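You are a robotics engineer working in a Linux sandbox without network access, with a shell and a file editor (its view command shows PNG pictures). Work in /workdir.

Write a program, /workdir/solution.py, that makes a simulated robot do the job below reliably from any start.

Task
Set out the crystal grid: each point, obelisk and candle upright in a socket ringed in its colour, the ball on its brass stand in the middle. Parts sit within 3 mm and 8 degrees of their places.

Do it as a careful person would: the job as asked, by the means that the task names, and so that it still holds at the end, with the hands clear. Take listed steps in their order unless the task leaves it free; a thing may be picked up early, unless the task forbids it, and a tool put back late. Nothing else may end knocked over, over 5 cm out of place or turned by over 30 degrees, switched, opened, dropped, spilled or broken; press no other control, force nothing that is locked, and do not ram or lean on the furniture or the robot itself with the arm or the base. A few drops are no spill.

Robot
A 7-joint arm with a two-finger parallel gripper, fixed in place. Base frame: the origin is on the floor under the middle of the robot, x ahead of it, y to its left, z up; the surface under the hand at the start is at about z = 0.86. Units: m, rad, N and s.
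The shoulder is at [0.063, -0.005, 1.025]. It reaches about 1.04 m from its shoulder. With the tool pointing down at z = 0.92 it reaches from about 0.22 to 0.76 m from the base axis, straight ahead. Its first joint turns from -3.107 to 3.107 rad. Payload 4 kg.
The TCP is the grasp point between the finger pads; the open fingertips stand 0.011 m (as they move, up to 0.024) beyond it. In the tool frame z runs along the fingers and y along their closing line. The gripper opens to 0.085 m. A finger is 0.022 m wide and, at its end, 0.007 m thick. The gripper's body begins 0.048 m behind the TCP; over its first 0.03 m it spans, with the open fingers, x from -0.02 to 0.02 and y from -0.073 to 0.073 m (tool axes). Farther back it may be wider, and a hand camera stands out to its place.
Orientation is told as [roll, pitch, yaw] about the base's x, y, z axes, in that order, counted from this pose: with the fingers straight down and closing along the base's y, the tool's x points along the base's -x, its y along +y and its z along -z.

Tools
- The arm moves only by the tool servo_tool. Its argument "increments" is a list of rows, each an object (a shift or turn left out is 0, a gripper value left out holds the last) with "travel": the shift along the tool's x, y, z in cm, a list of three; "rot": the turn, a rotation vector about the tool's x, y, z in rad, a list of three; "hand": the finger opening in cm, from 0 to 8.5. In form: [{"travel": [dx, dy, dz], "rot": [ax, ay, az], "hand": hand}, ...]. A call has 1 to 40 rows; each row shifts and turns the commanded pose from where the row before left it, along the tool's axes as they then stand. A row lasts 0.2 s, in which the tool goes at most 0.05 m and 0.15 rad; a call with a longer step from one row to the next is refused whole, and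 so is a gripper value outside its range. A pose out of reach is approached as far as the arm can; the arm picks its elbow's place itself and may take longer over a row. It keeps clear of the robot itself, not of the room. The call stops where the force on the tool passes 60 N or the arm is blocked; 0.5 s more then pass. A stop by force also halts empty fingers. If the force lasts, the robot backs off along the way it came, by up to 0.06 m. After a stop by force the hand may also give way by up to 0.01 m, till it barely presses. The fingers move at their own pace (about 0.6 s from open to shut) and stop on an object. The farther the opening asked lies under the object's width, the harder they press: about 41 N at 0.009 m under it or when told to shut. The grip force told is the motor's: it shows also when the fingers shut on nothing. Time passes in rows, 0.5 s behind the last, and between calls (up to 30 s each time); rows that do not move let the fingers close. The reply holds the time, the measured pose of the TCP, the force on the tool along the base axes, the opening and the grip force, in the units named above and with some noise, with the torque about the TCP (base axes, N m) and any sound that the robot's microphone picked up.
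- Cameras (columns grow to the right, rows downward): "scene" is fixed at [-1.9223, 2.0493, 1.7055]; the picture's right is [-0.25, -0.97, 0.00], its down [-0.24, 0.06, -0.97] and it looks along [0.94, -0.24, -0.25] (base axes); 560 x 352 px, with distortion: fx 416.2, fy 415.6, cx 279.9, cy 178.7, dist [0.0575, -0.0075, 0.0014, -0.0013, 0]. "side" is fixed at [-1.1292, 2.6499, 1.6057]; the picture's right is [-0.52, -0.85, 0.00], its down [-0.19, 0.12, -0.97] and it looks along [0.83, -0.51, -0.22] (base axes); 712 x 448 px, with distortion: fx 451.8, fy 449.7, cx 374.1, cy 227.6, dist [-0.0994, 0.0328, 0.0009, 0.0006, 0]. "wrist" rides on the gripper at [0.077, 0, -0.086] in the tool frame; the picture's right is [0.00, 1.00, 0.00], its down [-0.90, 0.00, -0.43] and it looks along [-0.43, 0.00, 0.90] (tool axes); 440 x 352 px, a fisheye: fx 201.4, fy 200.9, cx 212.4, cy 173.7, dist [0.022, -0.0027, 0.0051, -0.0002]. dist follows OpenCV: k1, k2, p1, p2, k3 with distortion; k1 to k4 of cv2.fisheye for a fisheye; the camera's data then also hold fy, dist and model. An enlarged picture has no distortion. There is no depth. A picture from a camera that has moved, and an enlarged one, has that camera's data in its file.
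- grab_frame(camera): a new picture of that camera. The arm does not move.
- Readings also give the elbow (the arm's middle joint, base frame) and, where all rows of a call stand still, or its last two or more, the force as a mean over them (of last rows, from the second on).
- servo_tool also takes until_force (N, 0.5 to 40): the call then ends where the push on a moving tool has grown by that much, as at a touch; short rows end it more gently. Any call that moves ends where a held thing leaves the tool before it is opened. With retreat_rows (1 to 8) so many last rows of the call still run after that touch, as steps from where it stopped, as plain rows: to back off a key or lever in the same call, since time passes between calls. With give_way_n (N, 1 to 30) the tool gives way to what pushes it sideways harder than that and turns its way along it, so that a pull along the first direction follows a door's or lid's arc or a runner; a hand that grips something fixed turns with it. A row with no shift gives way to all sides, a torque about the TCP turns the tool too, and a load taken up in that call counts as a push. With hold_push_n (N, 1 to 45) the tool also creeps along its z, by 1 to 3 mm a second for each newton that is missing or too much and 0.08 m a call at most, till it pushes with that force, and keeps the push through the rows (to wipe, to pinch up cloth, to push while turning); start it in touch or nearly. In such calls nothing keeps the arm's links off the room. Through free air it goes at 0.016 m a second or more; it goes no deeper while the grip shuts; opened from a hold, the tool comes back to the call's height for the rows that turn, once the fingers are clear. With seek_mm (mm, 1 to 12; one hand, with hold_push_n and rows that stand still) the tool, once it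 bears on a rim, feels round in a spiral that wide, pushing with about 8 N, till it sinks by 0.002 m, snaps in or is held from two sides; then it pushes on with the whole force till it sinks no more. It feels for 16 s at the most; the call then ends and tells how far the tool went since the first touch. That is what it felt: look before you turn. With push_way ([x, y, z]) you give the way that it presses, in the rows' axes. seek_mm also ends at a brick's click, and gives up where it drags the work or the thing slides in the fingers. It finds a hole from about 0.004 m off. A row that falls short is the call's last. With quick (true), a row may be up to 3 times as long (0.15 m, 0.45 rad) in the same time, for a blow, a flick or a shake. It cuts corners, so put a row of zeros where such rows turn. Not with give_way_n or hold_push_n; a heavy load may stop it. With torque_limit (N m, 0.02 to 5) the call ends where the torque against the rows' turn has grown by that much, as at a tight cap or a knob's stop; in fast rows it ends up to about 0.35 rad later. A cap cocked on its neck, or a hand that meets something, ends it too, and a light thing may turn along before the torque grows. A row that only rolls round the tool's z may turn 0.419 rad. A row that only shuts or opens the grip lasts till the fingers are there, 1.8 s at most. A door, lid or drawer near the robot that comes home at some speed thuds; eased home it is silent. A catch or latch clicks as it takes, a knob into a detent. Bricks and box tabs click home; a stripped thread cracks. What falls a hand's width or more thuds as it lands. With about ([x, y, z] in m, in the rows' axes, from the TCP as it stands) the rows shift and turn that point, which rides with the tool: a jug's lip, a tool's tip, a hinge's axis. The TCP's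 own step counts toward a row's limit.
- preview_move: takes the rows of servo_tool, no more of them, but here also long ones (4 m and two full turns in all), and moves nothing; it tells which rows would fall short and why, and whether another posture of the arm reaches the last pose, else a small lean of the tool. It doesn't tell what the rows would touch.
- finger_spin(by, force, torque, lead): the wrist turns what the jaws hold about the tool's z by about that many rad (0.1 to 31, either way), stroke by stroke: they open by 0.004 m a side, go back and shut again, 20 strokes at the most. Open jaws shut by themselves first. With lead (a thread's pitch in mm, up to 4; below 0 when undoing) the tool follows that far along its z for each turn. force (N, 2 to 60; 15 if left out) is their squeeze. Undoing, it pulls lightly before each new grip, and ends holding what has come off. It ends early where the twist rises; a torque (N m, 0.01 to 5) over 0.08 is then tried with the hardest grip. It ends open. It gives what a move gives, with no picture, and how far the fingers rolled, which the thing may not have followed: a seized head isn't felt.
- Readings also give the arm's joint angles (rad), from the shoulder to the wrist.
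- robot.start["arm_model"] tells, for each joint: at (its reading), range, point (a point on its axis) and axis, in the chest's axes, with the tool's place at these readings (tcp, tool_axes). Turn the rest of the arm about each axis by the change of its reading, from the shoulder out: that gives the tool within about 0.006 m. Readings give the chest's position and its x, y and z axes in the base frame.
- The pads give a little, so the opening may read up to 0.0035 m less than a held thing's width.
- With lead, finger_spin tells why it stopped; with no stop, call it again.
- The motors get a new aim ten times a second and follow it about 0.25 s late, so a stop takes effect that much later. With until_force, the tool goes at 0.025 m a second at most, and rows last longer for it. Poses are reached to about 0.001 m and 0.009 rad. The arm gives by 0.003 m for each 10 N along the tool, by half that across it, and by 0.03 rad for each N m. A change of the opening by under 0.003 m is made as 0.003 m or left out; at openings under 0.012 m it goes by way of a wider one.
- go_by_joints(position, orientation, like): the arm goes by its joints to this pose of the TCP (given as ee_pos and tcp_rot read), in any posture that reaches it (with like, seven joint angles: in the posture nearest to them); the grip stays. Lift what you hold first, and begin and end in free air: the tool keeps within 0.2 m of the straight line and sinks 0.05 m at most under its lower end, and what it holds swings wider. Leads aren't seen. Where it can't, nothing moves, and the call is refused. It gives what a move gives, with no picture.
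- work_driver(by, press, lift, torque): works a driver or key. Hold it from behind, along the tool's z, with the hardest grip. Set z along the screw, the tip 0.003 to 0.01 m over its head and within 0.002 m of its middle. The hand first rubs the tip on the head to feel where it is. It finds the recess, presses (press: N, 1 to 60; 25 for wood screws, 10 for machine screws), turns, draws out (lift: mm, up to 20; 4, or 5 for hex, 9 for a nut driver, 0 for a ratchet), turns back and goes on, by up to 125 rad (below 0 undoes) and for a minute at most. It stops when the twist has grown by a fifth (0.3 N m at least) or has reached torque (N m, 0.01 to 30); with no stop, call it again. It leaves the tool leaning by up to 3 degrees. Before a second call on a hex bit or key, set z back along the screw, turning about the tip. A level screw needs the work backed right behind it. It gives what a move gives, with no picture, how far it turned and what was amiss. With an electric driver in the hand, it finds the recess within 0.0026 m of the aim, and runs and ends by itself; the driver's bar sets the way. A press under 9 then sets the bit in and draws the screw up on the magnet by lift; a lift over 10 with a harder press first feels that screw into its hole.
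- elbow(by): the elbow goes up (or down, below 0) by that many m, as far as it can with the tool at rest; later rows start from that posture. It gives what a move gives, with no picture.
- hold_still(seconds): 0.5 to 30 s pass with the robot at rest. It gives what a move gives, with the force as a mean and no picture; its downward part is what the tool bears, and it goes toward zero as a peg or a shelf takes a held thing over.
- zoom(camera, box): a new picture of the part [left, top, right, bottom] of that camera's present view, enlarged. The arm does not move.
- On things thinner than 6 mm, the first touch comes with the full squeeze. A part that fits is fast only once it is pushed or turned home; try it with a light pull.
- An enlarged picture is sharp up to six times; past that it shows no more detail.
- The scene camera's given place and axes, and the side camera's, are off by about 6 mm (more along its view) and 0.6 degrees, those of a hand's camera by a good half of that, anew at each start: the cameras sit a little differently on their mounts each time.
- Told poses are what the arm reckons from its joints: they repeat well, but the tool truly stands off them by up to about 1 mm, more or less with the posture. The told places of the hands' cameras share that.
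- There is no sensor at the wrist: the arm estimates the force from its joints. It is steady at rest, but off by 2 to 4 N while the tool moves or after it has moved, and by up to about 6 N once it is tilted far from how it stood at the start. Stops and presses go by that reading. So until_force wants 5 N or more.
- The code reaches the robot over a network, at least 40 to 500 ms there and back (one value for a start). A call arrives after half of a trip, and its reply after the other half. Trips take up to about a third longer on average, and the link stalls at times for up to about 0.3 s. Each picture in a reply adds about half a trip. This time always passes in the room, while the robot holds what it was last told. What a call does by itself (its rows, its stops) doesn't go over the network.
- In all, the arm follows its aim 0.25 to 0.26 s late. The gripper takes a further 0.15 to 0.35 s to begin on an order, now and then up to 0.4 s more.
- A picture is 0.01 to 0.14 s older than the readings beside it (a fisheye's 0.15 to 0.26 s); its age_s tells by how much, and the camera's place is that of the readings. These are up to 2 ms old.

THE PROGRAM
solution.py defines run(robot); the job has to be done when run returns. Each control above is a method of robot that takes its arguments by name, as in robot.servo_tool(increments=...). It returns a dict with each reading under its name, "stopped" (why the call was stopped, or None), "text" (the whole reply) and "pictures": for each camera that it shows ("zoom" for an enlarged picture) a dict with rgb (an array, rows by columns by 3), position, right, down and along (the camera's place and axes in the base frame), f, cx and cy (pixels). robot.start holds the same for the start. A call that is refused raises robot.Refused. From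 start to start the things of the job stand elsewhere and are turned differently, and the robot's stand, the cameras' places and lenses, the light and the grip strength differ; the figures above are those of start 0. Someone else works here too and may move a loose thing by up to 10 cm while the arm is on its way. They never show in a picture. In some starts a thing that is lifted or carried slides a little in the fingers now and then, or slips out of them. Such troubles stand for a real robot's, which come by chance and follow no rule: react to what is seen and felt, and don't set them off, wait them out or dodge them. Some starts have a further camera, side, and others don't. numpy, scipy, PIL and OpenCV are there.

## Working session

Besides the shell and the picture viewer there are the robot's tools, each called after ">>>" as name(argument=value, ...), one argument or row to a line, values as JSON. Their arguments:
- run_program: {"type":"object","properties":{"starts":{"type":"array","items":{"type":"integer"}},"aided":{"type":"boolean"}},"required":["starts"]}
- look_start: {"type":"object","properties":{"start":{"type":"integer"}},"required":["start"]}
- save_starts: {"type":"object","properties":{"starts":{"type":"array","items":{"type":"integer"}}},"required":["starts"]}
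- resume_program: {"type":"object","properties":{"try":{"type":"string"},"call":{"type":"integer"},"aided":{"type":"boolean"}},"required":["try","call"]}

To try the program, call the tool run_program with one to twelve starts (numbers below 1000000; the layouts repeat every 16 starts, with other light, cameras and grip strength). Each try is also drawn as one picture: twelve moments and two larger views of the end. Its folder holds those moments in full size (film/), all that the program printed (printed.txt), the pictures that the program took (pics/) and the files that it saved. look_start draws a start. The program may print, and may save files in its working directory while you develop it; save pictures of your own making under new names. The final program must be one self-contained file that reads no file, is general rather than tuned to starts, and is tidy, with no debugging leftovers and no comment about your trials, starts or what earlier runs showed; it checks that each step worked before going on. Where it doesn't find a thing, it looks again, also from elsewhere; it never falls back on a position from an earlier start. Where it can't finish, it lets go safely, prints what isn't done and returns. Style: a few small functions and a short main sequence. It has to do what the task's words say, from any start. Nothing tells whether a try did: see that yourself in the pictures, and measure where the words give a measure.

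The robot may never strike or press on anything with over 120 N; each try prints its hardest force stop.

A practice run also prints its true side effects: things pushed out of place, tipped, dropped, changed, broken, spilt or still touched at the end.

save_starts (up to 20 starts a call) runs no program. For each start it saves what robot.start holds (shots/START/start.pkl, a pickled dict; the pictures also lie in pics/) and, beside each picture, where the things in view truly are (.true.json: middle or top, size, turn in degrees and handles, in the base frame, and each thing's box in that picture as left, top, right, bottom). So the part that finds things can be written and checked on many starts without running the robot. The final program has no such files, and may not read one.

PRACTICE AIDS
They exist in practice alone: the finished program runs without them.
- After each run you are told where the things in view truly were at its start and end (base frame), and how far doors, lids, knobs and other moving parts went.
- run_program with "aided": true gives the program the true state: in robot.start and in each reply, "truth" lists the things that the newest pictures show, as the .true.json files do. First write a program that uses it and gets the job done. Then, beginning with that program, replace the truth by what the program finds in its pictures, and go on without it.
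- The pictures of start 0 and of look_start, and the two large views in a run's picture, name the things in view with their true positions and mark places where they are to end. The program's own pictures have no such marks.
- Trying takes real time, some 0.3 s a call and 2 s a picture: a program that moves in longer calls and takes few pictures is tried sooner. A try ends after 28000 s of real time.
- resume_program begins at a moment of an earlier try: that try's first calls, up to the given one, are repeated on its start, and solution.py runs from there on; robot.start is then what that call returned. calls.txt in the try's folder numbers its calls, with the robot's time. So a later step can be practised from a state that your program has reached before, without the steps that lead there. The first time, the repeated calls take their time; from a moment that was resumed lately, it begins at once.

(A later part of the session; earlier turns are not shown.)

View /workdir/v/w0.png

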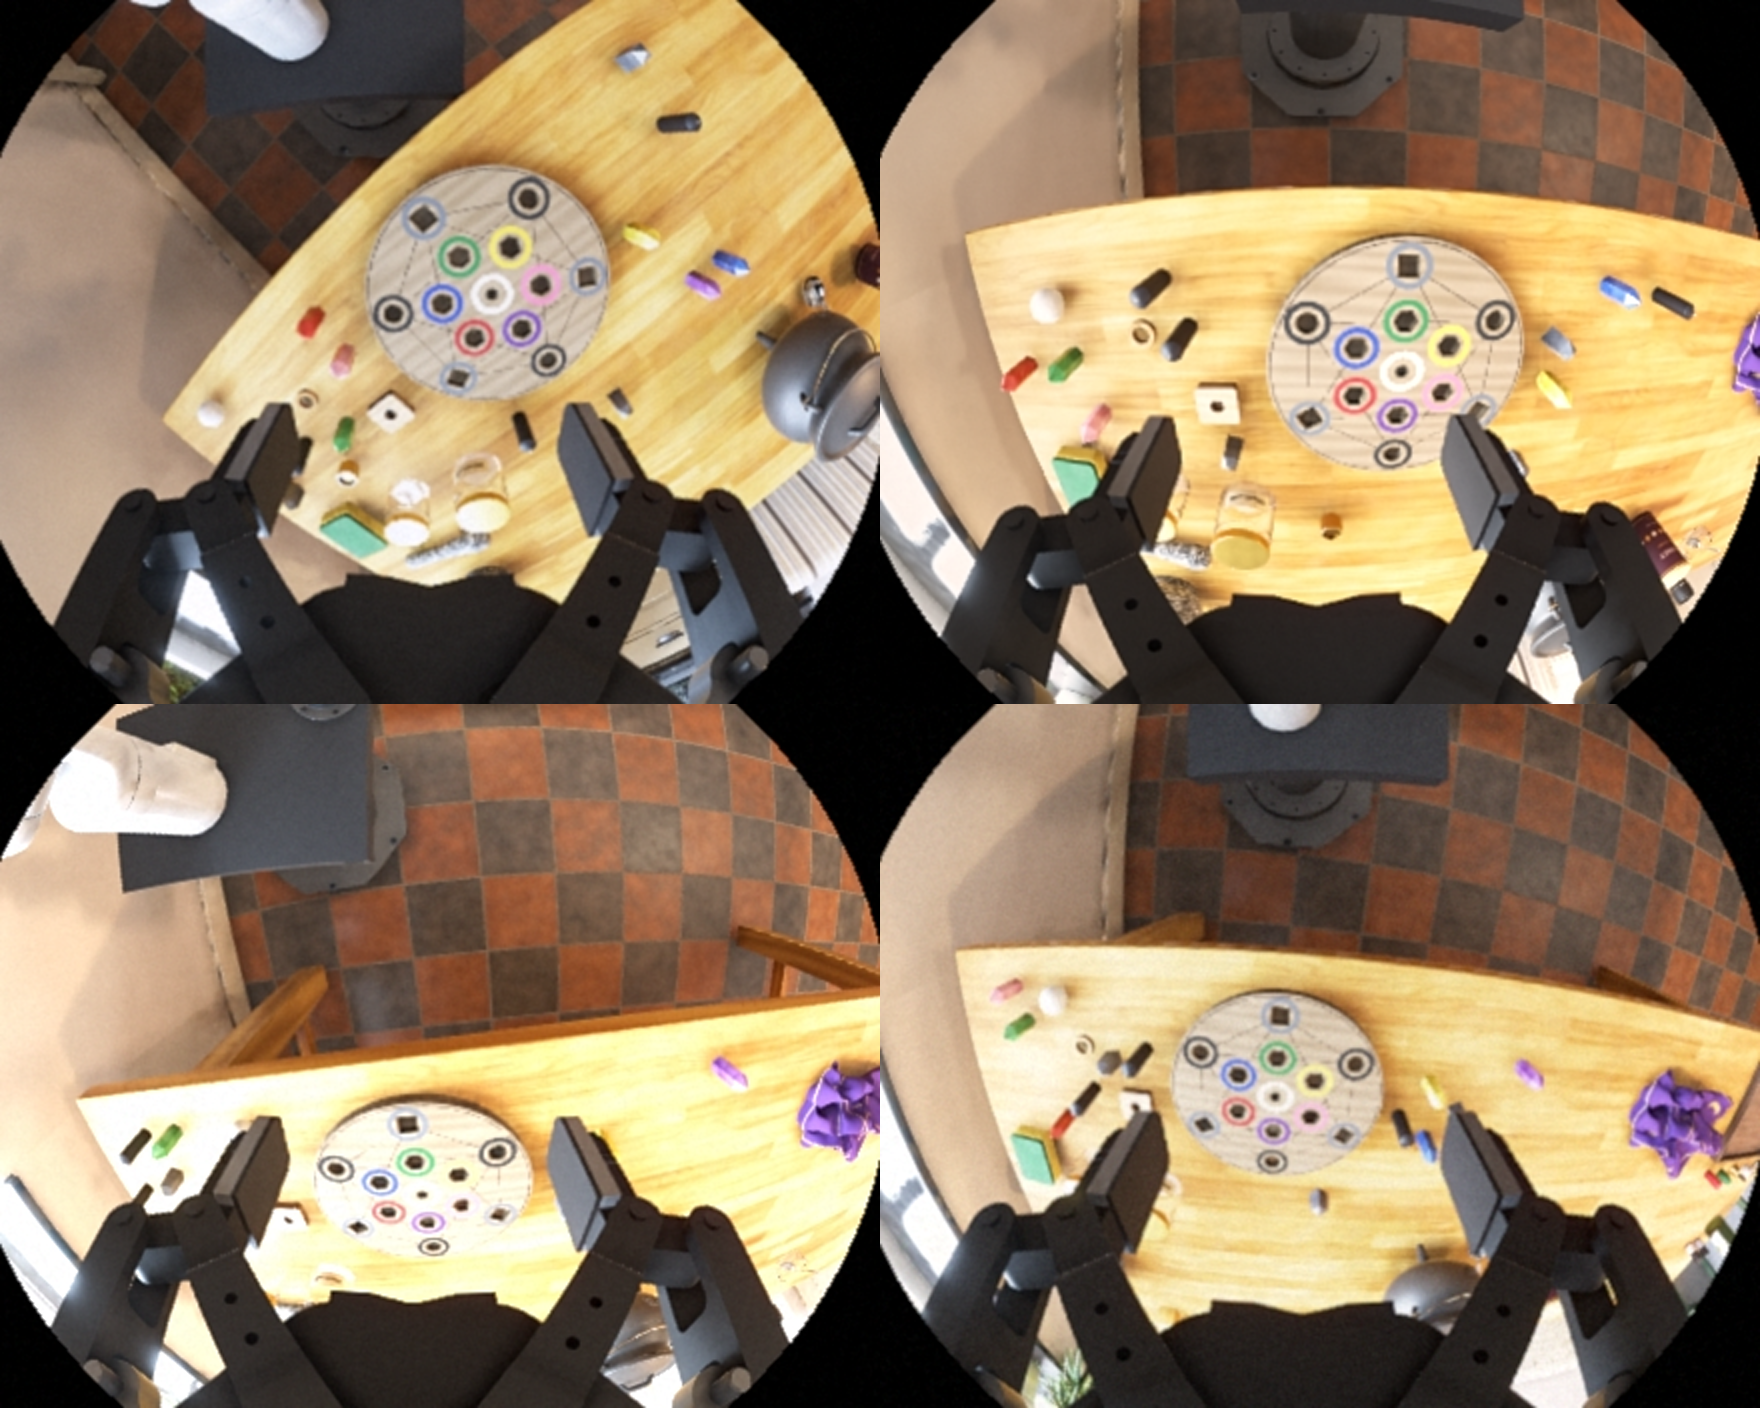

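View /workdir/v/w1.png

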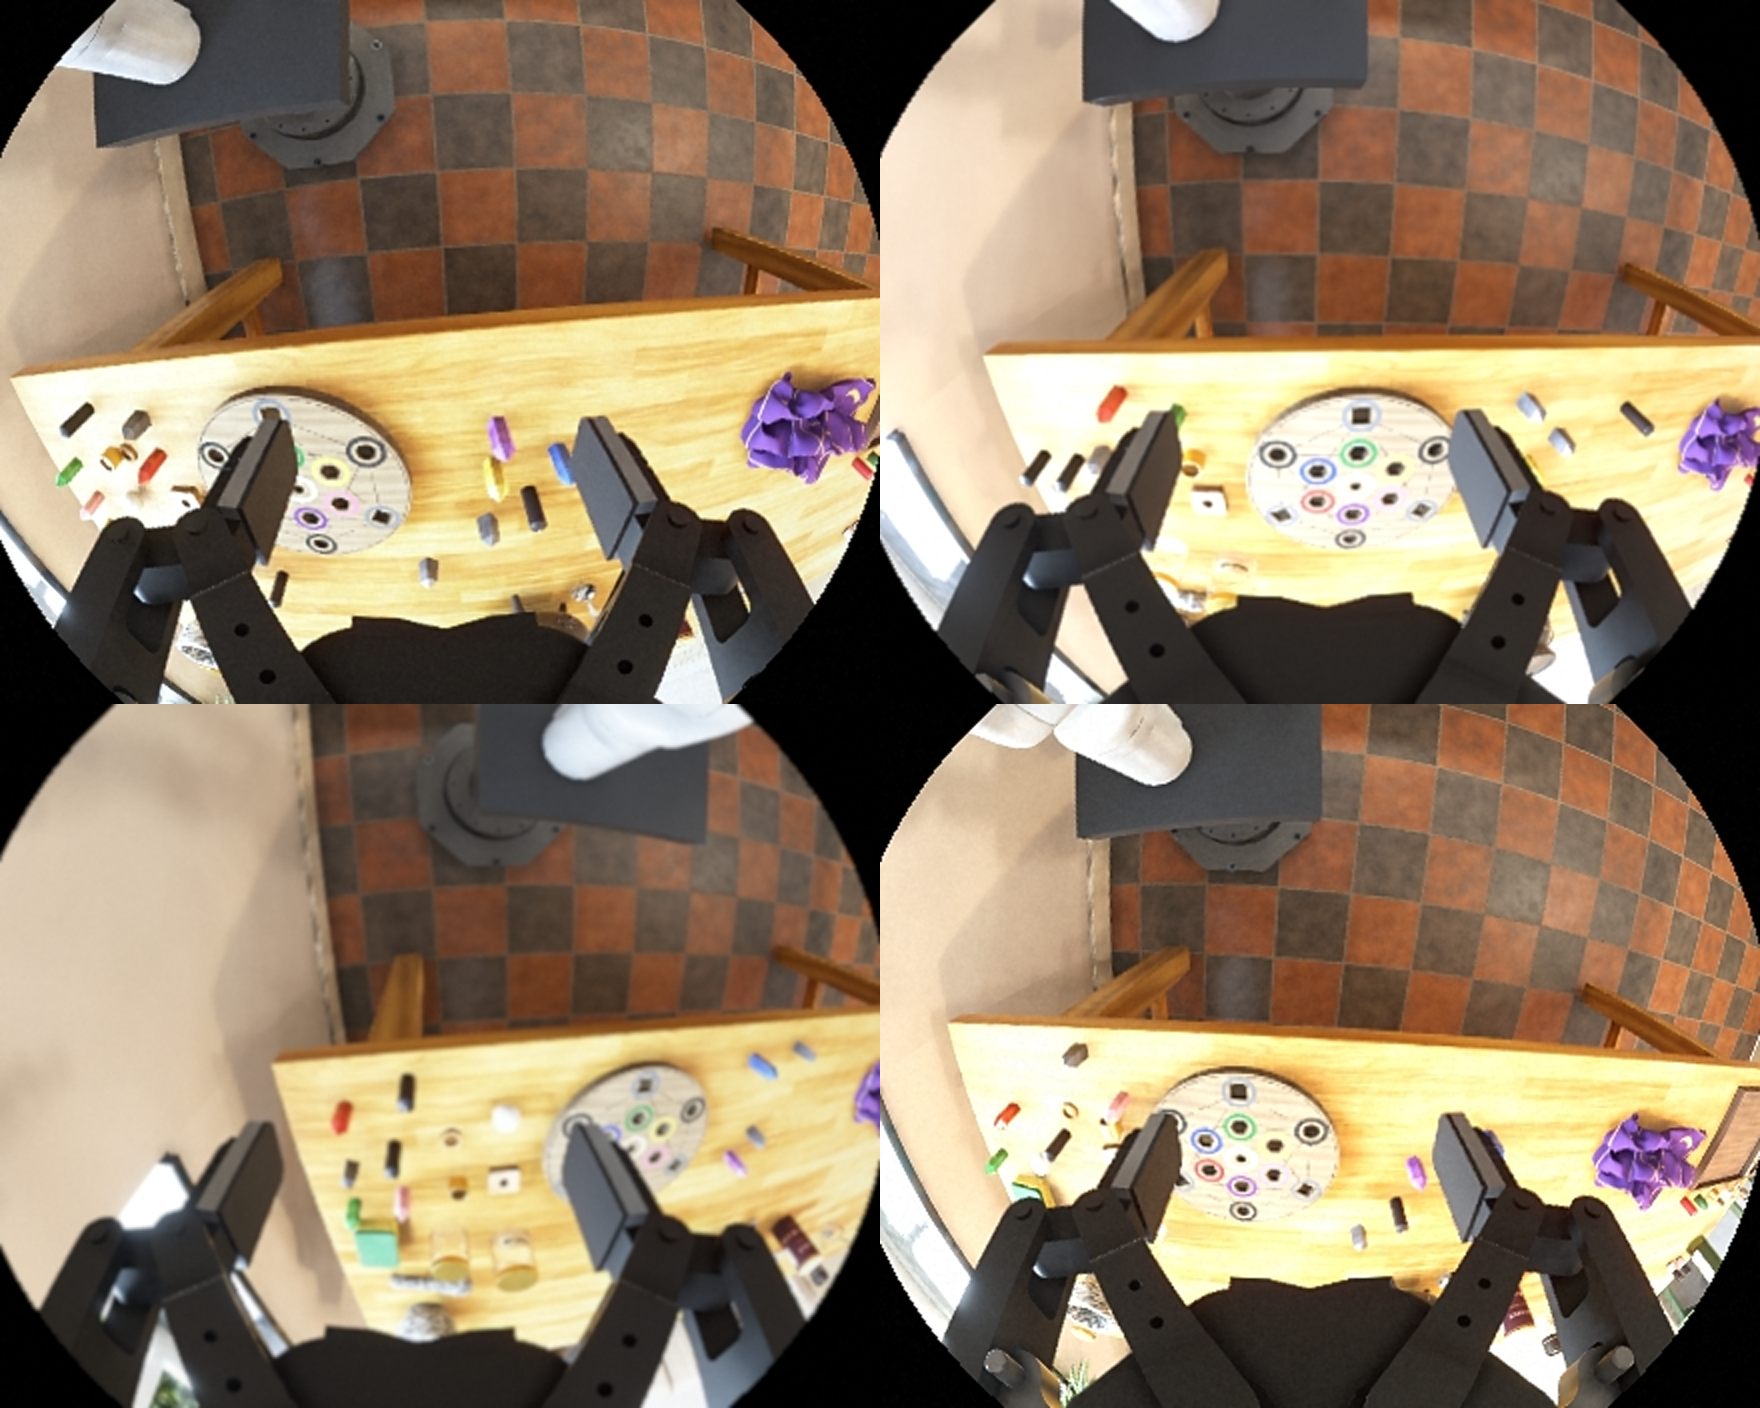

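```bash
cd /workdir && cat > solution.py <<'E'
import numpy as np, pickle
from scipy.spatial.transform import Rotation as Rot
R0=np.diag([-1.,1,-1])
def pose(r):
    return np.array(r['ee_pos']), Rot.from_euler('xyz',r['tcp_rot']).as_matrix()@R0
class A:
    def __init__(s,robot):
        s.r=robot; s.last=robot.start; s.p,s.R=pose(robot.start)
    def go(s,p,R,hand=None,**k):
        p=np.array(p,float)
        rv=Rot.from_matrix(s.R.T@R).as_rotvec()
        n=int(max(1,np.ceil(np.linalg.norm(p-s.p)/0.04),np.ceil(np.linalg.norm(rv)/0.14)))
        rows=[];Rc=s.R
        for i in range(n):
            row={'travel':list(Rc.T@(p-s.p)/n*100),'rot':list(rv/n)}
            if hand is not None: row['hand']=hand
            rows.append(row); Rc=Rc@Rot.from_rotvec(rv/n).as_matrix()
        s.last=s.r.servo_tool(increments=rows,**k)
        s.p,s.R=p,R
        print(p, s.last['text'], list(s.last['pictures']))
def RR(yaw,pitch=0): return Rot.from_euler('z',yaw).as_matrix()@Rot.from_euler('y',pitch).as_matrix()@R0
def run(robot):
    a=A(robot); out=[]
    print(robot.start.keys())
    def snap(box=None):
        r=robot.grab_frame(camera='wrist') if box is None else robot.zoom(camera='wrist',box=box)
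        print(r['text']); print({k:{a:(b if a!='rgb' else b.shape) for a,b in v.items()} for k,v in r['pictures'].items()})
        out.append(r)
    a.go([0.42,0.236,1.03],RR(0))
    snap(); snap([110,70,320,280]); snap([182,144,242,204]); snap([150,120,270,200])
    a.go([0.60,0.07,0.97],RR(0))
    snap(); snap([152,114,272,234]); snap([182,144,242,204])
    a.go([0.50,0.07,0.97],RR(0))
    snap(); snap([152,114,272,234]); snap([152,14,272,134])
    a.go([0.5,0.38,0.97],RR(0))
    snap(); snap([152,114,272,234])
    pickle.dump(out,open('out.pkl','wb'))
E
```

```text
(no output)
```

>>> run_program(
  starts=[0],
  aided=true,
)

```text
start 0: the program ran to its end; ended at 9 s after 16 calls; force stops 0; side effects: none; picture: runs/002_start0/film.png
truly, at the start (base frame, m): amethyst point middle [0.365, 0.489, 0.89], turned -30.0 degrees; rose quartz point middle [0.462, 0.078, 0.89], turned 34.0 degrees; citrine point middle [0.315, 0.393, 0.89], turned -89.0 degrees; aventurine point middle [0.563, 0.069, 0.89], turned 96.0 degrees; sodalite point middle [0.334, 0.526, 0.89], turned 66.0 degrees; jasper point middle [0.416, 0.047, 0.89], turned 62.0 degrees; agate obelisk middle [0.689, -0.023, 0.883], turned -155.0 degrees; spell candle middle [0.192, 0.422, 0.891], turned 50.0 degrees; agate obelisk middle [0.526, 0.414, 0.883], turned -141.0 degrees; spell candle middle [0.555, 0.286, 0.891], turned -49.0 degrees; agate obelisk middle [0.129, 0.374, 0.883], turned 49.0 degrees; spell candle middle [0.597, 0.009, 0.891], turned 58.0 degrees; ball stand middle [0.633, 0.065, 0.876], turned -59.0 degrees; crystal ball middle [0.545, -0.115, 0.878], turned 126.0 degrees; grid board middle [0.387, 0.236, 0.87], turned -48.0 degrees; stand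 block middle [0.541, 0.126, 0.867], turned -48.0 degrees
truly, at the end (base frame, m): amethyst point middle [0.365, 0.489, 0.89], turned -30.0 degrees; rose quartz point middle [0.462, 0.078, 0.89], turned 34.0 degrees; citrine point middle [0.315, 0.393, 0.89], turned -89.0 degrees; aventurine point middle [0.563, 0.069, 0.89], turned 96.0 degrees; sodalite point middle [0.334, 0.526, 0.89], turned 66.0 degrees; jasper point middle [0.416, 0.047, 0.89], turned 62.0 degrees; agate obelisk middle [0.689, -0.023, 0.883], turned -155.0 degrees; spell candle middle [0.192, 0.422, 0.891], turned 50.0 degrees; agate obelisk middle [0.526, 0.414, 0.883], turned -141.0 degrees; spell candle middle [0.555, 0.286, 0.891], turned -49.0 degrees; agate obelisk middle [0.129, 0.374, 0.883], turned 49.0 degrees; spell candle middle [0.597, 0.009, 0.891], turned 58.0 degrees; ball stand middle [0.633, 0.065, 0.876], turned -59.0 degrees; crystal ball middle [0.545, -0.115, 0.878], turned 126.0 degrees; black salt jar lid middle [0.642, 0.238, 0.942], turned -59.0 degrees; grid board middle [0.387, 0.236, 0.87], turned -48.0 degrees
94]
tcp_rot: [-0.002, -0.004, -0.002]
wrist_force: [1.6, -1.7, -0.6]
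ft_torque: [0.27, 0.24, -0.12]
opening: 0.0851
grip_force: 0.0
joint angles: [0.099, 0.394, -0.082, 1.62, 0.037, 1.126, 2.95]
elbow: [0.2209, 0.0109, 1.4129]
joints allow a turn about the tool's z of: [6.283, -0.175]
chest position: [-0.0001, -0.0001, 1.0247]
chest axes: [[1.0, 0.0, 0.0], [0.0, 1.0, 0.0], [0.0, 0.0, 1.0]] []
taken
{'wrist': {'position': array([0.4229, 0.0714, 1.0551]), 'right': array([ 3.3e-03,  1.0e+00, -1.0e-04]), 'down': array([ 0.9029, -0.0029,  0.4298]), 'along': array([ 0.4298, -0.0015, -0.9029]), 'f': 201.4, 'cx': 212.4, 'cy': 173.7, 'fy': 200.9, 'dist': array([ 0.022 , -0.0027,  0.0051, -0.0002]), 'model': 'fisheye', 'age_s': 0.233, 'rgb': (352, 440, 3)}}
3.45 times; it has an f, cx and cy of its own
{'zoom': {'position': array([0.4231, 0.0714, 1.0551]), 'right': array([ 3.4e-03,  1.0e+00, -1.0e-04]), 'down': array([ 0.9031, -0.003 ,  0.4292]), 'along': array([ 0.4292, -0.0015, -0.9031]), 'f': 695.5, 'cx': 221.4, 'cy': 218.7, 'age_s': 0.233, 'rgb': (440, 440, 3)}}
2.61 times; it has an f, cx and cy of its own
{'zoom': {'position': array([0.4232, 0.0714, 1.0552]), 'right': array([ 0.0034,  1.    , -0.    ]), 'down': array([ 0.9032, -0.0031,  0.429 ]), 'along': array([ 0.429 , -0.0015, -0.9032]), 'f': 526.1, 'cx': 221.3, 'cy': 545.0, 'age_s': 0.212, 'rgb': (440, 440, 3)}}
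[0.5  0.38 0.97] time_s: 8.7
ee_pos: [0.501, 0.3797, 0.9709]
tcp_rot: [0.002, 0.0, 0.0]
wrist_force: [-1.6, -0.3, -1.7]
ft_torque: [0.05, -0.34, -0.17]
opening: 0.0851
grip_force: 0.0
joint angles: [0.656, 0.712, -0.108, 1.066, 0.072, 1.365, 2.388]
elbow: [0.2808, 0.1628, 1.3439]
joints allow a turn about the tool's z of: [6.109, -0.873]
chest position: [-0.0001, -0.0001, 1.0247]
chest axes: [[1.0, 0.0, 0.0], [0.0, 1.0, 0.0], [0.0, 0.0, 1.0]] []
taken
{'wrist': {'position': array([0.424 , 0.3805, 1.0568]), 'right': array([0.0018, 1.    , 0.0031]), 'down': array([ 0.9036, -0.0029,  0.4285]), 'along': array([ 0.4285,  0.0019, -0.9036]), 'f': 201.4, 'cx': 212.4, 'cy': 173.7, 'fy': 200.9, 'dist': array([ 0.022 , -0.0027,  0.0051, -0.0002]), 'model': 'fisheye', 'age_s': 0.233, 'rgb': (352, 440, 3)}}
3.45 times; it has an f, cx and cy of its own
{'zoom': {'position': array([0.424 , 0.3805, 1.0568]), 'right': array([0.0018, 1.    , 0.003 ]), 'down': array([ 0.9035, -0.0028,  0.4285]), 'along': array([ 0.4285,  0.0019, -0.9035]), 'f': 695.5, 'cx': 221.4, 'cy': 218.7, 'age_s': 0.223, 'rgb': (440, 440, 3)}}
```

```bash
cd /workdir && ls -R runs/002_start0 | head -70; head -c 5000 runs/002_start0/printed.txt; cat runs/002_start0/calls.txt
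```

```text
runs/002_start0:
calls.txt
film
film.png
out.pkl
pics
printed.txt
solution.py

runs/002_start0/film:
00_0s.png
01_0s.png
02_0s.png
03_5s.png
04_5s.png
05_5s.png
06_5s.png
07_5s.png
08_5s.png
09_9s.png
10_9s.png
11_9s.png

runs/002_start0/pics:
000_scene.json
000_scene.png
000_side.json
000_side.png
000_wrist.json
000_wrist.png
002_wrist.json
002_wrist.png
003_zoom.json
003_zoom.png
004_zoom.json
004_zoom.png
005_zoom.json
005_zoom.png
007_wrist.json
007_wrist.png
008_zoom.json
008_zoom.png
009_zoom.json
009_zoom.png
012_wrist.json
012_wrist.png
013_zoom.json
013_zoom.png
014_zoom.json
014_zoom.png
016_wrist.json
016_wrist.png
017_zoom.json
017_zoom.png
dict_keys(['stopped', 'text', 'time_s', 'ee_pos', 'tcp_rot', 'wrist_force', 'ft_torque', 'opening', 'grip_force', 'joint angles', 'elbow', 'chest position', 'chest axes', 'truth', 'pictures', 'arm_model'])
[0.42  0.236 1.03 ] time_s: 1.6
ee_pos: [0.4205, 0.236, 1.0294]
tcp_rot: [-0.005, 0.003, -0.003]
wrist_force: [-0.4, 1.7, -2.1]
ft_torque: [-0.22, -0.18, -0.1]
opening: 0.0851
grip_force: 0.0
joint angles: [0.548, 0.316, -0.04, 1.532, 0.016, 1.3, 2.546]
elbow: [0.174, 0.0631, 1.4249]
joints allow a turn about the tool's z of: [6.283, -0.524]
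chest position: [-0.0001, -0.0001, 1.0247]
chest axes: [[1.0, 0.0, 0.0], [0.0, 1.0, 0.0], [0.0, 0.0, 1.0]] []
taken
{'wrist': {'position': array([0.3438, 0.2377, 1.1155]), 'right': array([ 0.0051,  1.    , -0.0026]), 'down': array([ 0.9052, -0.0035,  0.425 ]), 'along': array([ 0.4249, -0.0046, -0.9052]), 'f': 201.4, 'cx': 212.4, 'cy': 173.7, 'fy': 200.9, 'dist': array([ 0.022 , -0.0027,  0.0051, -0.0002]), 'model': 'fisheye', 'age_s': 0.221, 'rgb': (352, 440, 3)}}
1.72 times; it has an f, cx and cy of its own
{'zoom': {'position': array([0.3437, 0.2376, 1.1155]), 'right': array([ 0.0054,  1.    , -0.002 ]), 'down': array([ 0.9049, -0.004 ,  0.4256]), 'along': array([ 0.4256, -0.0041, -0.9049]), 'f': 345.7, 'cx': 213.3, 'cy': 216.5, 'age_s': 0.234, 'rgb': (440, 440, 3)}}
7.22 times; it has an f, cx and cy of its own
{'zoom': {'position': array([0.3437, 0.2375, 1.1157]), 'right': array([ 0.0056,  1.    , -0.0012]), 'down': array([ 0.9045, -0.0045,  0.4265]), 'along': array([ 0.4265, -0.0034, -0.9045]), 'f': 1453.3, 'cx': 223.1, 'cy': 218.0, 'age_s': 0.224, 'rgb': (440, 440, 3)}}
3.48 times; it has an f, cx and cy of its own
{'zoom': {'position': array([0.3439, 0.2376, 1.1159]), 'right': array([ 0.0057,  1.    , -0.0012]), 'down': array([ 0.9043, -0.0046,  0.427 ]), 'along': array([ 0.427 , -0.0034, -0.9043]), 'f': 701.8, 'cx': 229.1, 'cy': 271.2, 'age_s': 0.214, 'rgb': (440, 440, 3)}}
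[0.6  0.07 0.97] time_s: 3.9
ee_pos: [0.6001, 0.0698, 0.9698]
tcp_rot: [0.002, 0.002, -0.002]
wrist_force: [-1.3, -0.4, -1.3]
ft_torque: [0.1, -0.25, -0.13]
opening: 0.0851
grip_force: 0.0
joint angles: [0.099, 0.62, -0.047, 1.237, 0.026, 1.288, 2.995]
elbow: [0.303, 0.019, 1.3682]
joints allow a turn about the tool's z of: [6.283, -0.698]
chest position: [-0.0001, -0.0001, 1.0247]
chest axes: [[1.0, 0.0, 0.0], [0.0, 1.0, 0.0], [0.0, 0.0, 1.0]] []
taken
{'wrist': {'position': array([0.5234, 0.0706, 1.0557]), 'right': array([3.e-03, 1.e+00, 9.e-04]), 'down': array([ 0.9043, -0.0031,  0.4268]), 'along': array([ 4.268e-01, -5.000e-04, -9.043e-01]), 'f': 201.4, 'cx': 212.4, 'cy': 173.7, 'fy': 200.9, 'dist': array([ 0.022 , -0.0027,  0.0051, -0.0002]), 'model': 'fisheye', 'age_s': 0.224, 'rgb': (352, 440, 3)}}
3.45 times; it has an f, cx and cy of its own
{'zoom': {'position': array([0.5232, 0.0704, 1.0554]), 'right': array([3.5e-03, 1.0e+00, 3.0e-04]), 'down': array([ 0.9042, -0.0032,  0.4271]), 'along': array([ 0.4271, -0.0013, -0.9042]), 'f': 695.5, 'cx': 221.4, 'cy': 218.7, 'age_s': 0.214, 'rgb': (440, 440, 3)}}
7.22 times; it has an f, cx and cy of its own
{'zoom': {'position': array([0.5233, 0.0708, 1.0554]), 'right': array([3.4e-03, 1.0e+00, 2.0e-04]), 'down': array([ 0.9038, -0.0031,  0.4278]), 'along': array([ 0.4278, -0.0014, -0.9038]), 'f': 1453.3, 'cx': 223.1, 'cy': 218.0, 'age_s': 0.237, 'rgb': (440, 440, 3)}}
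[0.5  0.07 0.97] time_s: 5.5
ee_pos: [0.4999, 0.0703, 0.9694]
tcp_rot: [-0.002, -0.004, -0.002]
wrist_force: [1.6, -1.7, -0.6]
ft_torque: [0.27, 0.24, -0.12]
opening: 0.0851
grip_force: 0.0
joint angles: [0.099, 0.394, -0.082, 1.62, 0.037, 1.126, 2.95]
elbow: [0.2209, 0.0109, 1.4129]
joints allow a turn about the tool's z of: [6.283, -0.175]
chest position: [-0.0001, -0.0001, 1.0247]
chest axes: [[1.0, 0.0, 0.0], [0.0, 1.0, 0.0], [0.0, 0.0, 1.0]] []
taken
{'wrist': {'position': array([0.4229, 0.0714, 1.0551]), 'right': array([ 3.3e-03,  1.0e+00, -1.0e-04]), 'down': array([ 0.9029, -0.0029,  0.4298]), 'along': array([ 0.4298, -0.0015, -0.9029]), 'f': 201.4, 'cx': 212.4, 'cy': 173.7, 'fy': 200.9, 'dist': array([ 0.022 , -0.0027,  0.0051, -0.0002]), 'model': 'fisheye', 'age_s': 0.233, 'rgb': (352, 440, 3)}}
3.45 times; it has an f, cx and cy of its own
{'zoom': {'position': array([0.4231, 0.0714, 1.0551]), 'right': array([ 3.4e-03,  1.0e+00, -1.0e-04]), 'down': array([ 0.9031, -0.003 ,  0.4292]), 'along': array([ 0.4292, -0.0015, -0.9031]), 'f': 695.5, 'cx': 221.4, 'cy': 218.7, 'age_s': 0.233, 'rgb': (440, 440, 3)}}
2.61 times; it has an f, cx and cy of its own
{'zoom': {'position': array([0.4232, 0.0714, 1.0552]), 'right': array([ 0.0034,  1.    , -0.    ]), 'down': array([ 0.9032, -0.0031,  0.429 ]), 'along': array([ 0.429 , -0.0015, -0.9032]), 'f': 526.1, 'cx': 221.3, 'cy': 545.0, 'age_s': 0.212, 'rgb': (440, 440, 3)}}
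[0.5  0.38 0.97] time_s: 8.7
ee_pos: [0.501, 0.3797, 0.9709]
tcp_rot: [0.002, 0.0, 0.0]
wrist_force: [-1.6, -0.3, -1.7]
ft_torque: [0.05, -0.34, -0.17]
opening1 1.6 s servo_tool
2 1.6 s grab_frame
3 1.7 s zoom
4 1.8 s zoom
5 1.9 s zoom
6 3.9 s servo_tool
7 4.0 s grab_frame
8 4.0 s zoom
9 4.1 s zoom
10 5.5 s servo_tool
11 5.5 s grab_frame
12 5.6 s zoom
13 5.7 s zoom
14 8.7 s servo_tool
15 8.7 s grab_frame
16 8.8 s zoom
```

View /workdir/runs/002_start0/film.png

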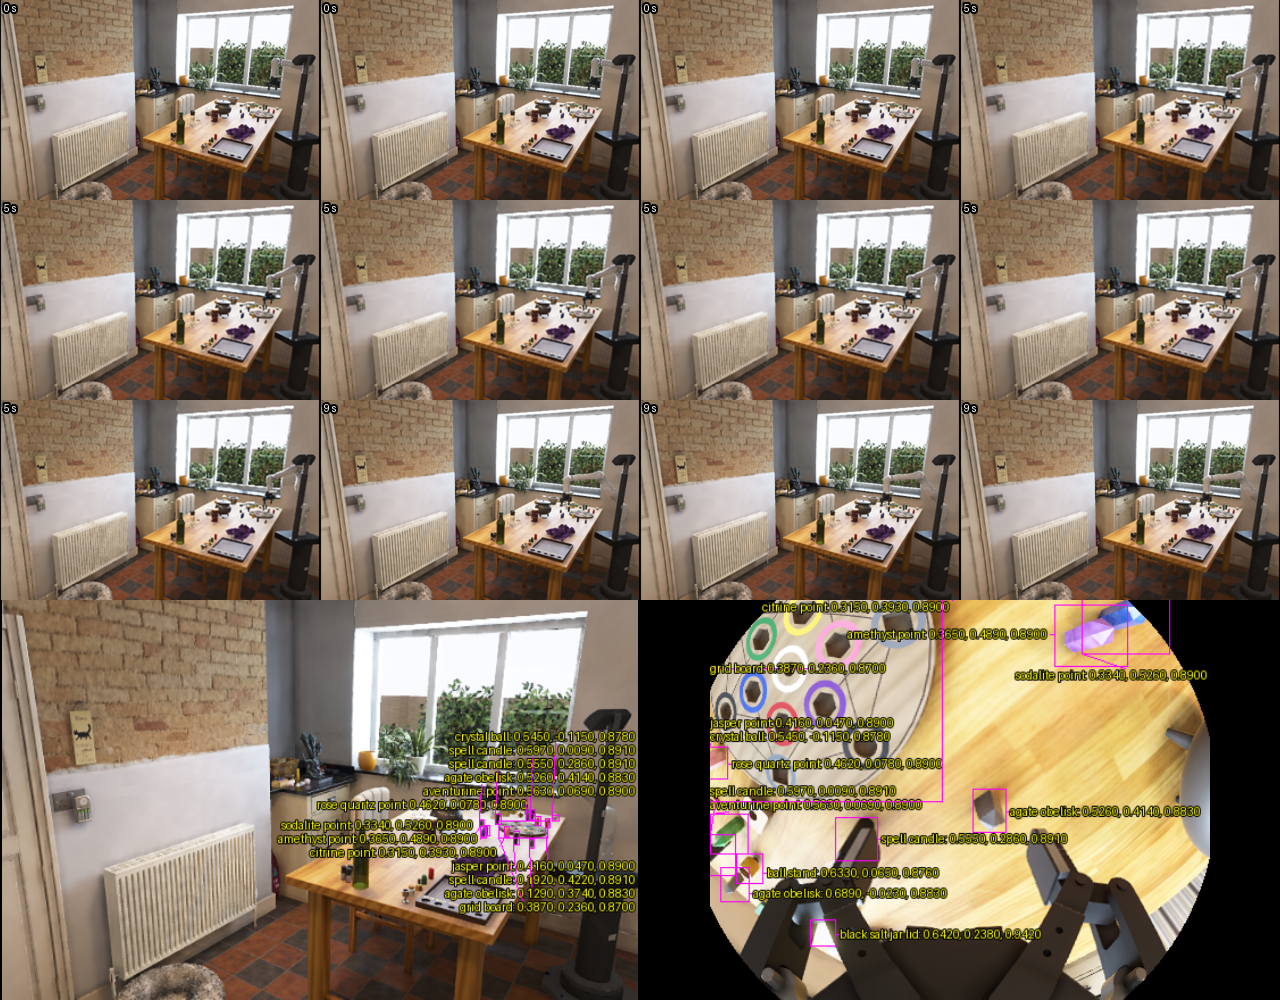

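```bash
cd /workdir && cat > mont.py <<'E'
import sys,cv2,numpy as np
def mont(ims,out,cols=4,size=440,labels=None):
    t=[]
    for i,im in enumerate(ims):
        if isinstance(im,str): 
            name=im; im=cv2.imread(im)
        else: name=''
        s=size/max(im.shape[:2]); im=cv2.resize(im,None,fx=s,fy=s,interpolation=cv2.INTER_CUBIC if s>1 else cv2.INTER_AREA)
        c=np.zeros((size,size,3),np.uint8); c[:im.shape[0],:im.shape[1]]=im[:size,:size]
        l=labels[i] if labels else name.split('/')[-1][:-4]
        cv2.putText(c,l,(3,14),0,0.45,(0,0,0),3); cv2.putText(c,l,(3,14),0,0.45,(0,255,255),1)
        t.append(c)
    while len(t)%cols: t.append(np.zeros_like(t[0]))
    cv2.imwrite(out,np.vstack([np.hstack(t[i:i+cols]) for i in range(0,len(t),cols)]))
if __name__=='__main__':
    mont(sys.argv[4:],sys.argv[1],int(sys.argv[2]),int(sys.argv[3]))
E
python3 mont.py v/m.png 4 440 $(ls runs/002_start0/pics/*.png | grep -v 000_)
```

```text
(no output)
```

View /workdir/v/m.png

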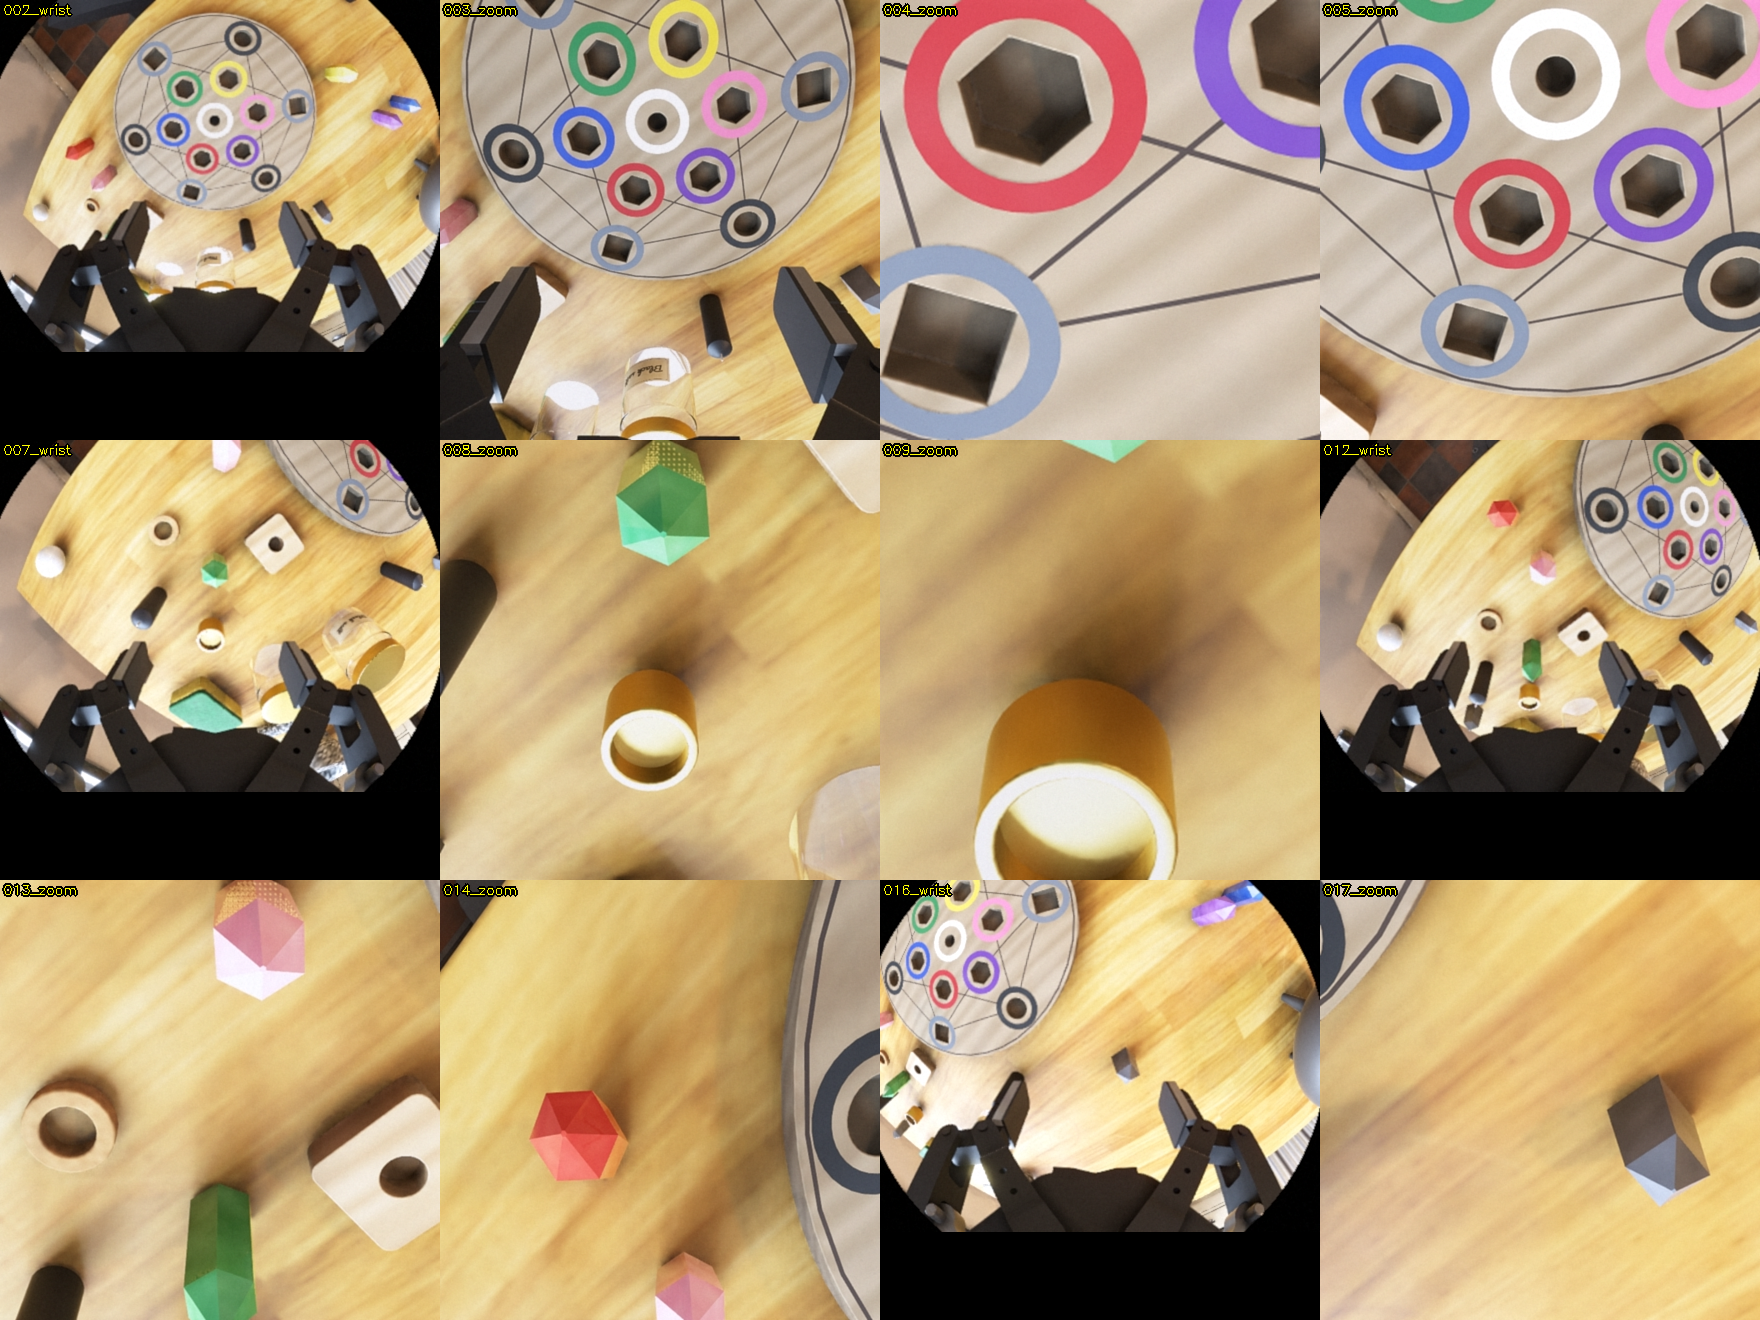

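```bash
cd /workdir && cat > solution.py <<'E'
import numpy as np, pickle, cv2
from scipy.spatial.transform import Rotation as Rot
R0=np.diag([-1.,1,-1])
def pose(r):
    return np.array(r['ee_pos']), Rot.from_euler('xyz',r['tcp_rot']).as_matrix()@R0
def proj(c,P):
    d=(np.atleast_2d(P)-c['position'])@np.array([c['right'],c['down'],c['along']]).T
    K=np.array([[c['f'],0,c['cx']],[0,c.get('fy',c['f']),c['cy']],[0,0,1]])
    if c.get('model')=='fisheye': return cv2.fisheye.projectPoints(d[None],np.zeros(3),np.zeros(3),K,c['dist'])[0][0]
    return cv2.projectPoints(d,np.zeros(3),np.zeros(3),K,c.get('dist'))[0][:,0]
class A:
    def __init__(s,robot):
        s.r=robot; s.last=robot.start; s.p,s.R=pose(robot.start)
    def go(s,p,R,hand=None,**k):
        p=np.array(p,float)
        rv=Rot.from_matrix(s.R.T@R).as_rotvec()
        n=int(max(1,np.ceil(np.linalg.norm(p-s.p)/0.04),np.ceil(np.linalg.norm(rv)/0.14)))
        rows=[];Rc=s.R
        for i in range(n):
            row={'travel':list(Rc.T@(p-s.p)/n*100),'rot':list(rv/n)}
            if hand is not None: row['hand']=hand
            rows.append(row); Rc=Rc@Rot.from_rotvec(rv/n).as_matrix()
        s.last=s.r.servo_tool(increments=rows+[{}]*3,**k)
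        s.p,s.R=p,R
        L=s.last
        print(p, L['ee_pos'],L['tcp_rot'],L['joint angles'],L['stopped'],[k for k in L if 'allow' in k])
def RR(yaw,pitch=0): return Rot.from_euler('z',yaw).as_matrix()@Rot.from_euler('y',pitch).as_matrix()@R0
def run(robot):
    a=A(robot); out=[]
    def snap(box=None,cam='wrist'):
        r=robot.grab_frame(camera=cam) if box is None else robot.zoom(camera=cam,box=box)
        out.append(r); return r
    def at(P,h,cam='wrist'):
        c=snap(cam=cam)['pictures'][cam]
        for p in P:
            u,v=proj(c,p)[0]
            snap([int(u-h),int(v-h),int(u+h),int(v+h)],cam)
    B=np.array([0.387,0.236,0.88])
    for yaw in (0,0.8,1.6,2.4,3.1,1.6):
        R=RR(yaw,0.3)
        a.go(B+[0,0,0.24]-R@[0.077,0,-0.086]-0.03*np.array([np.cos(yaw),np.sin(yaw),0]),R)
        snap([120,60,310,250]); snap([167,110,257,200])
    a.go([0.45,0.1,1.05],RR(0.5,0))
    # gripper from the side
    for h in (8.5,3.6,2.0):
        a.go([0.4,0.2,1.0],RR(-0.55,0),hand=h)
        at([[0.4,0.2,1.05]],20,'side')
    a.go([0.4,0.2,1.0],RR(1.02,0),hand=8.5)
    at([[0.4,0.2,1.06]],22,'side')
    a.go([0.44,0.0,1.03],RR(0,0))
    a.go([0.40,-0.04,0.97],RR(0,-0.3))
    at([[0.633,0.065,0.876],[0.597,0.009,0.891],[0.689,-0.023,0.883],[0.563,0.069,0.89],[0.545,-0.115,0.878],[0.462,0.078,0.89]],24)
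    at([[0.633,0.065,0.876]],10,'side')
    pickle.dump(out,open('out.pkl','wb'))
E
```

```text
(no output)
```

>>> run_program(
  starts=[0],
  aided=true,
)

```text
start 0: the program crashed; ended at 34 s after 35 calls; force stops 0; side effects: none; picture: runs/003_start0/film.png
truly, at the start (base frame, m): amethyst point middle [0.365, 0.489, 0.89], turned -30.0 degrees; rose quartz point middle [0.462, 0.078, 0.89], turned 34.0 degrees; citrine point middle [0.315, 0.393, 0.89], turned -89.0 degrees; aventurine point middle [0.563, 0.069, 0.89], turned 96.0 degrees; sodalite point middle [0.334, 0.526, 0.89], turned 66.0 degrees; jasper point middle [0.416, 0.047, 0.89], turned 62.0 degrees; agate obelisk middle [0.689, -0.023, 0.883], turned -155.0 degrees; spell candle middle [0.192, 0.422, 0.891], turned 50.0 degrees; agate obelisk middle [0.526, 0.414, 0.883], turned -141.0 degrees; spell candle middle [0.555, 0.286, 0.891], turned -49.0 degrees; agate obelisk middle [0.129, 0.374, 0.883], turned 49.0 degrees; spell candle middle [0.597, 0.009, 0.891], turned 58.0 degrees; ball stand middle [0.633, 0.065, 0.876], turned -59.0 degrees; crystal ball middle [0.545, -0.115, 0.878], turned 126.0 degrees; grid board middle [0.387, 0.236, 0.87], turned -48.0 degrees; stand block middle [0.541, 0.126, 0.867], turned -48.0 degrees
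truly, at the end (base frame, m): amethyst point middle [0.365, 0.489, 0.89], turned -30.0 degrees; rose quartz point middle [0.462, 0.078, 0.89], turned 34.0 degrees; citrine point middle [0.315, 0.393, 0.89], turned -89.0 degrees; aventurine point middle [0.563, 0.069, 0.89], turned 96.0 degrees; sodalite point middle [0.334, 0.526, 0.89], turned 66.0 degrees; jasper point middle [0.416, 0.047, 0.89], turned 62.0 degrees; agate obelisk middle [0.689, -0.023, 0.883], turned -155.0 degrees; spell candle middle [0.192, 0.422, 0.891], turned 50.0 degrees; agate obelisk middle [0.526, 0.414, 0.883], turned -141.0 degrees; spell candle middle [0.555, 0.286, 0.891], turned -49.0 degrees; agate obelisk middle [0.129, 0.374, 0.883], turned 49.0 degrees; spell candle middle [0.597, 0.009, 0.891], turned 58.0 degrees; ball stand middle [0.633, 0.065, 0.876], turned -59.0 degrees; crystal ball middle [0.545, -0.115, 0.878], turned 126.0 degrees; grid board middle [0.387, 0.236, 0.87], turned -48.0 degrees; stand block middle [0.541, 0.126, 0.867], turned -48.0 degrees
he tool's z of"]
[0.38647014 0.25413843 1.01508601] [0.403, 0.2378, 1.0142] [0.002, 0.295, 0.103] [-0.103, 0.845, -1.347, 1.34, 0.56, 1.707, 2.079] None ["joints allow a turn about the tool's z of"]
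[0.45 0.1  1.05] [0.2536, 0.1625, 1.0471] [0.012, 0.0, -1.0] [-1.098, 0.278, -2.042, 1.951, 0.258, 1.316, 1.117] None ["joints allow a turn about the tool's z of"]
[0.4 0.2 1. ] [0.3493, 0.2202, 0.9977] [0.007, 0.01, -2.047] [-0.152, 0.335, -1.042, 1.801, 0.318, 1.173, 0.106] None ["joints allow a turn about the tool's z of"]
[0.4 0.2 1. ] [0.3493, 0.2202, 0.9978] [0.007, 0.01, -2.047] [-0.152, 0.335, -1.042, 1.801, 0.318, 1.173, 0.106] None ["joints allow a turn about the tool's z of"]
[0.4 0.2 1. ] [0.3493, 0.2202, 0.9978] [0.007, 0.01, -2.047] [-0.152, 0.335, -1.042, 1.801, 0.318, 1.175, 0.106] None ["joints allow a turn about the tool's z of"]
[0.4 0.2 1. ] [0.3496, 0.2202, 0.998] [0.007, -0.002, -0.476] [-0.305, 0.606, -1.492, 1.792, 0.625, 1.337, 1.337] None ["joints allow a turn about the tool's z of"]
[0.44 0.   1.03] [0.1536, 0.1642, 1.0261] [0.005, 0.002, -1.496] [-1.082, 0.365, -2.402, 2.129, 0.257, 1.293, 0.222] None ["joints allow a turn about the tool's z of"]
[ 0.4  -0.04  0.97] [0.1106, 0.2017, 0.9665] [0.01, -0.298, -1.5] [0.328, 0.604, -1.618, 2.068, 0.501, 1.45, -0.548] None ["joints allow a turn about the tool's z of"]
Traceback (most recent call last):
  File "solution.py", line 52, in run
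    at([[0.633,0.065,0.876],[0.597,0.009,0.891],[0.689,-0.023,0.883],[0.563,0.069,0.89],[0.545,-0.115,0.878],[0.462,0.078,0.89]],24)
    ~~^^^^^^^^^^^^^^^^^^^^^^^^^^^^^^^^^^^^^^^^^^^^^^^^^^^^^^^^^^^^^^^^^^^^^^^^^^^^^^^^^^^^^^^^^^^^^^^^^^^^^^^^^^^^^^^^^^^^^^^^^^^^^^
  File "solution.py", line 37, in at
    snap([int(u-h),int(v-h),int(u+h),int(v+h)],cam)
    ~~~~^^^^^^^^^^^^^^^^^^^^^^^^^^^^^^^^^^^^^^^^^^^
  File "solution.py", line 31, in snap
    r=robot.grab_frame(camera=cam) if box is None else robot.zoom(camera=cam,box=box)
                                                       ~~~~~~~~~~^^^^^^^^^^^^^^^^^^^^
Refused: 449 is not a number from 0 to 440
```

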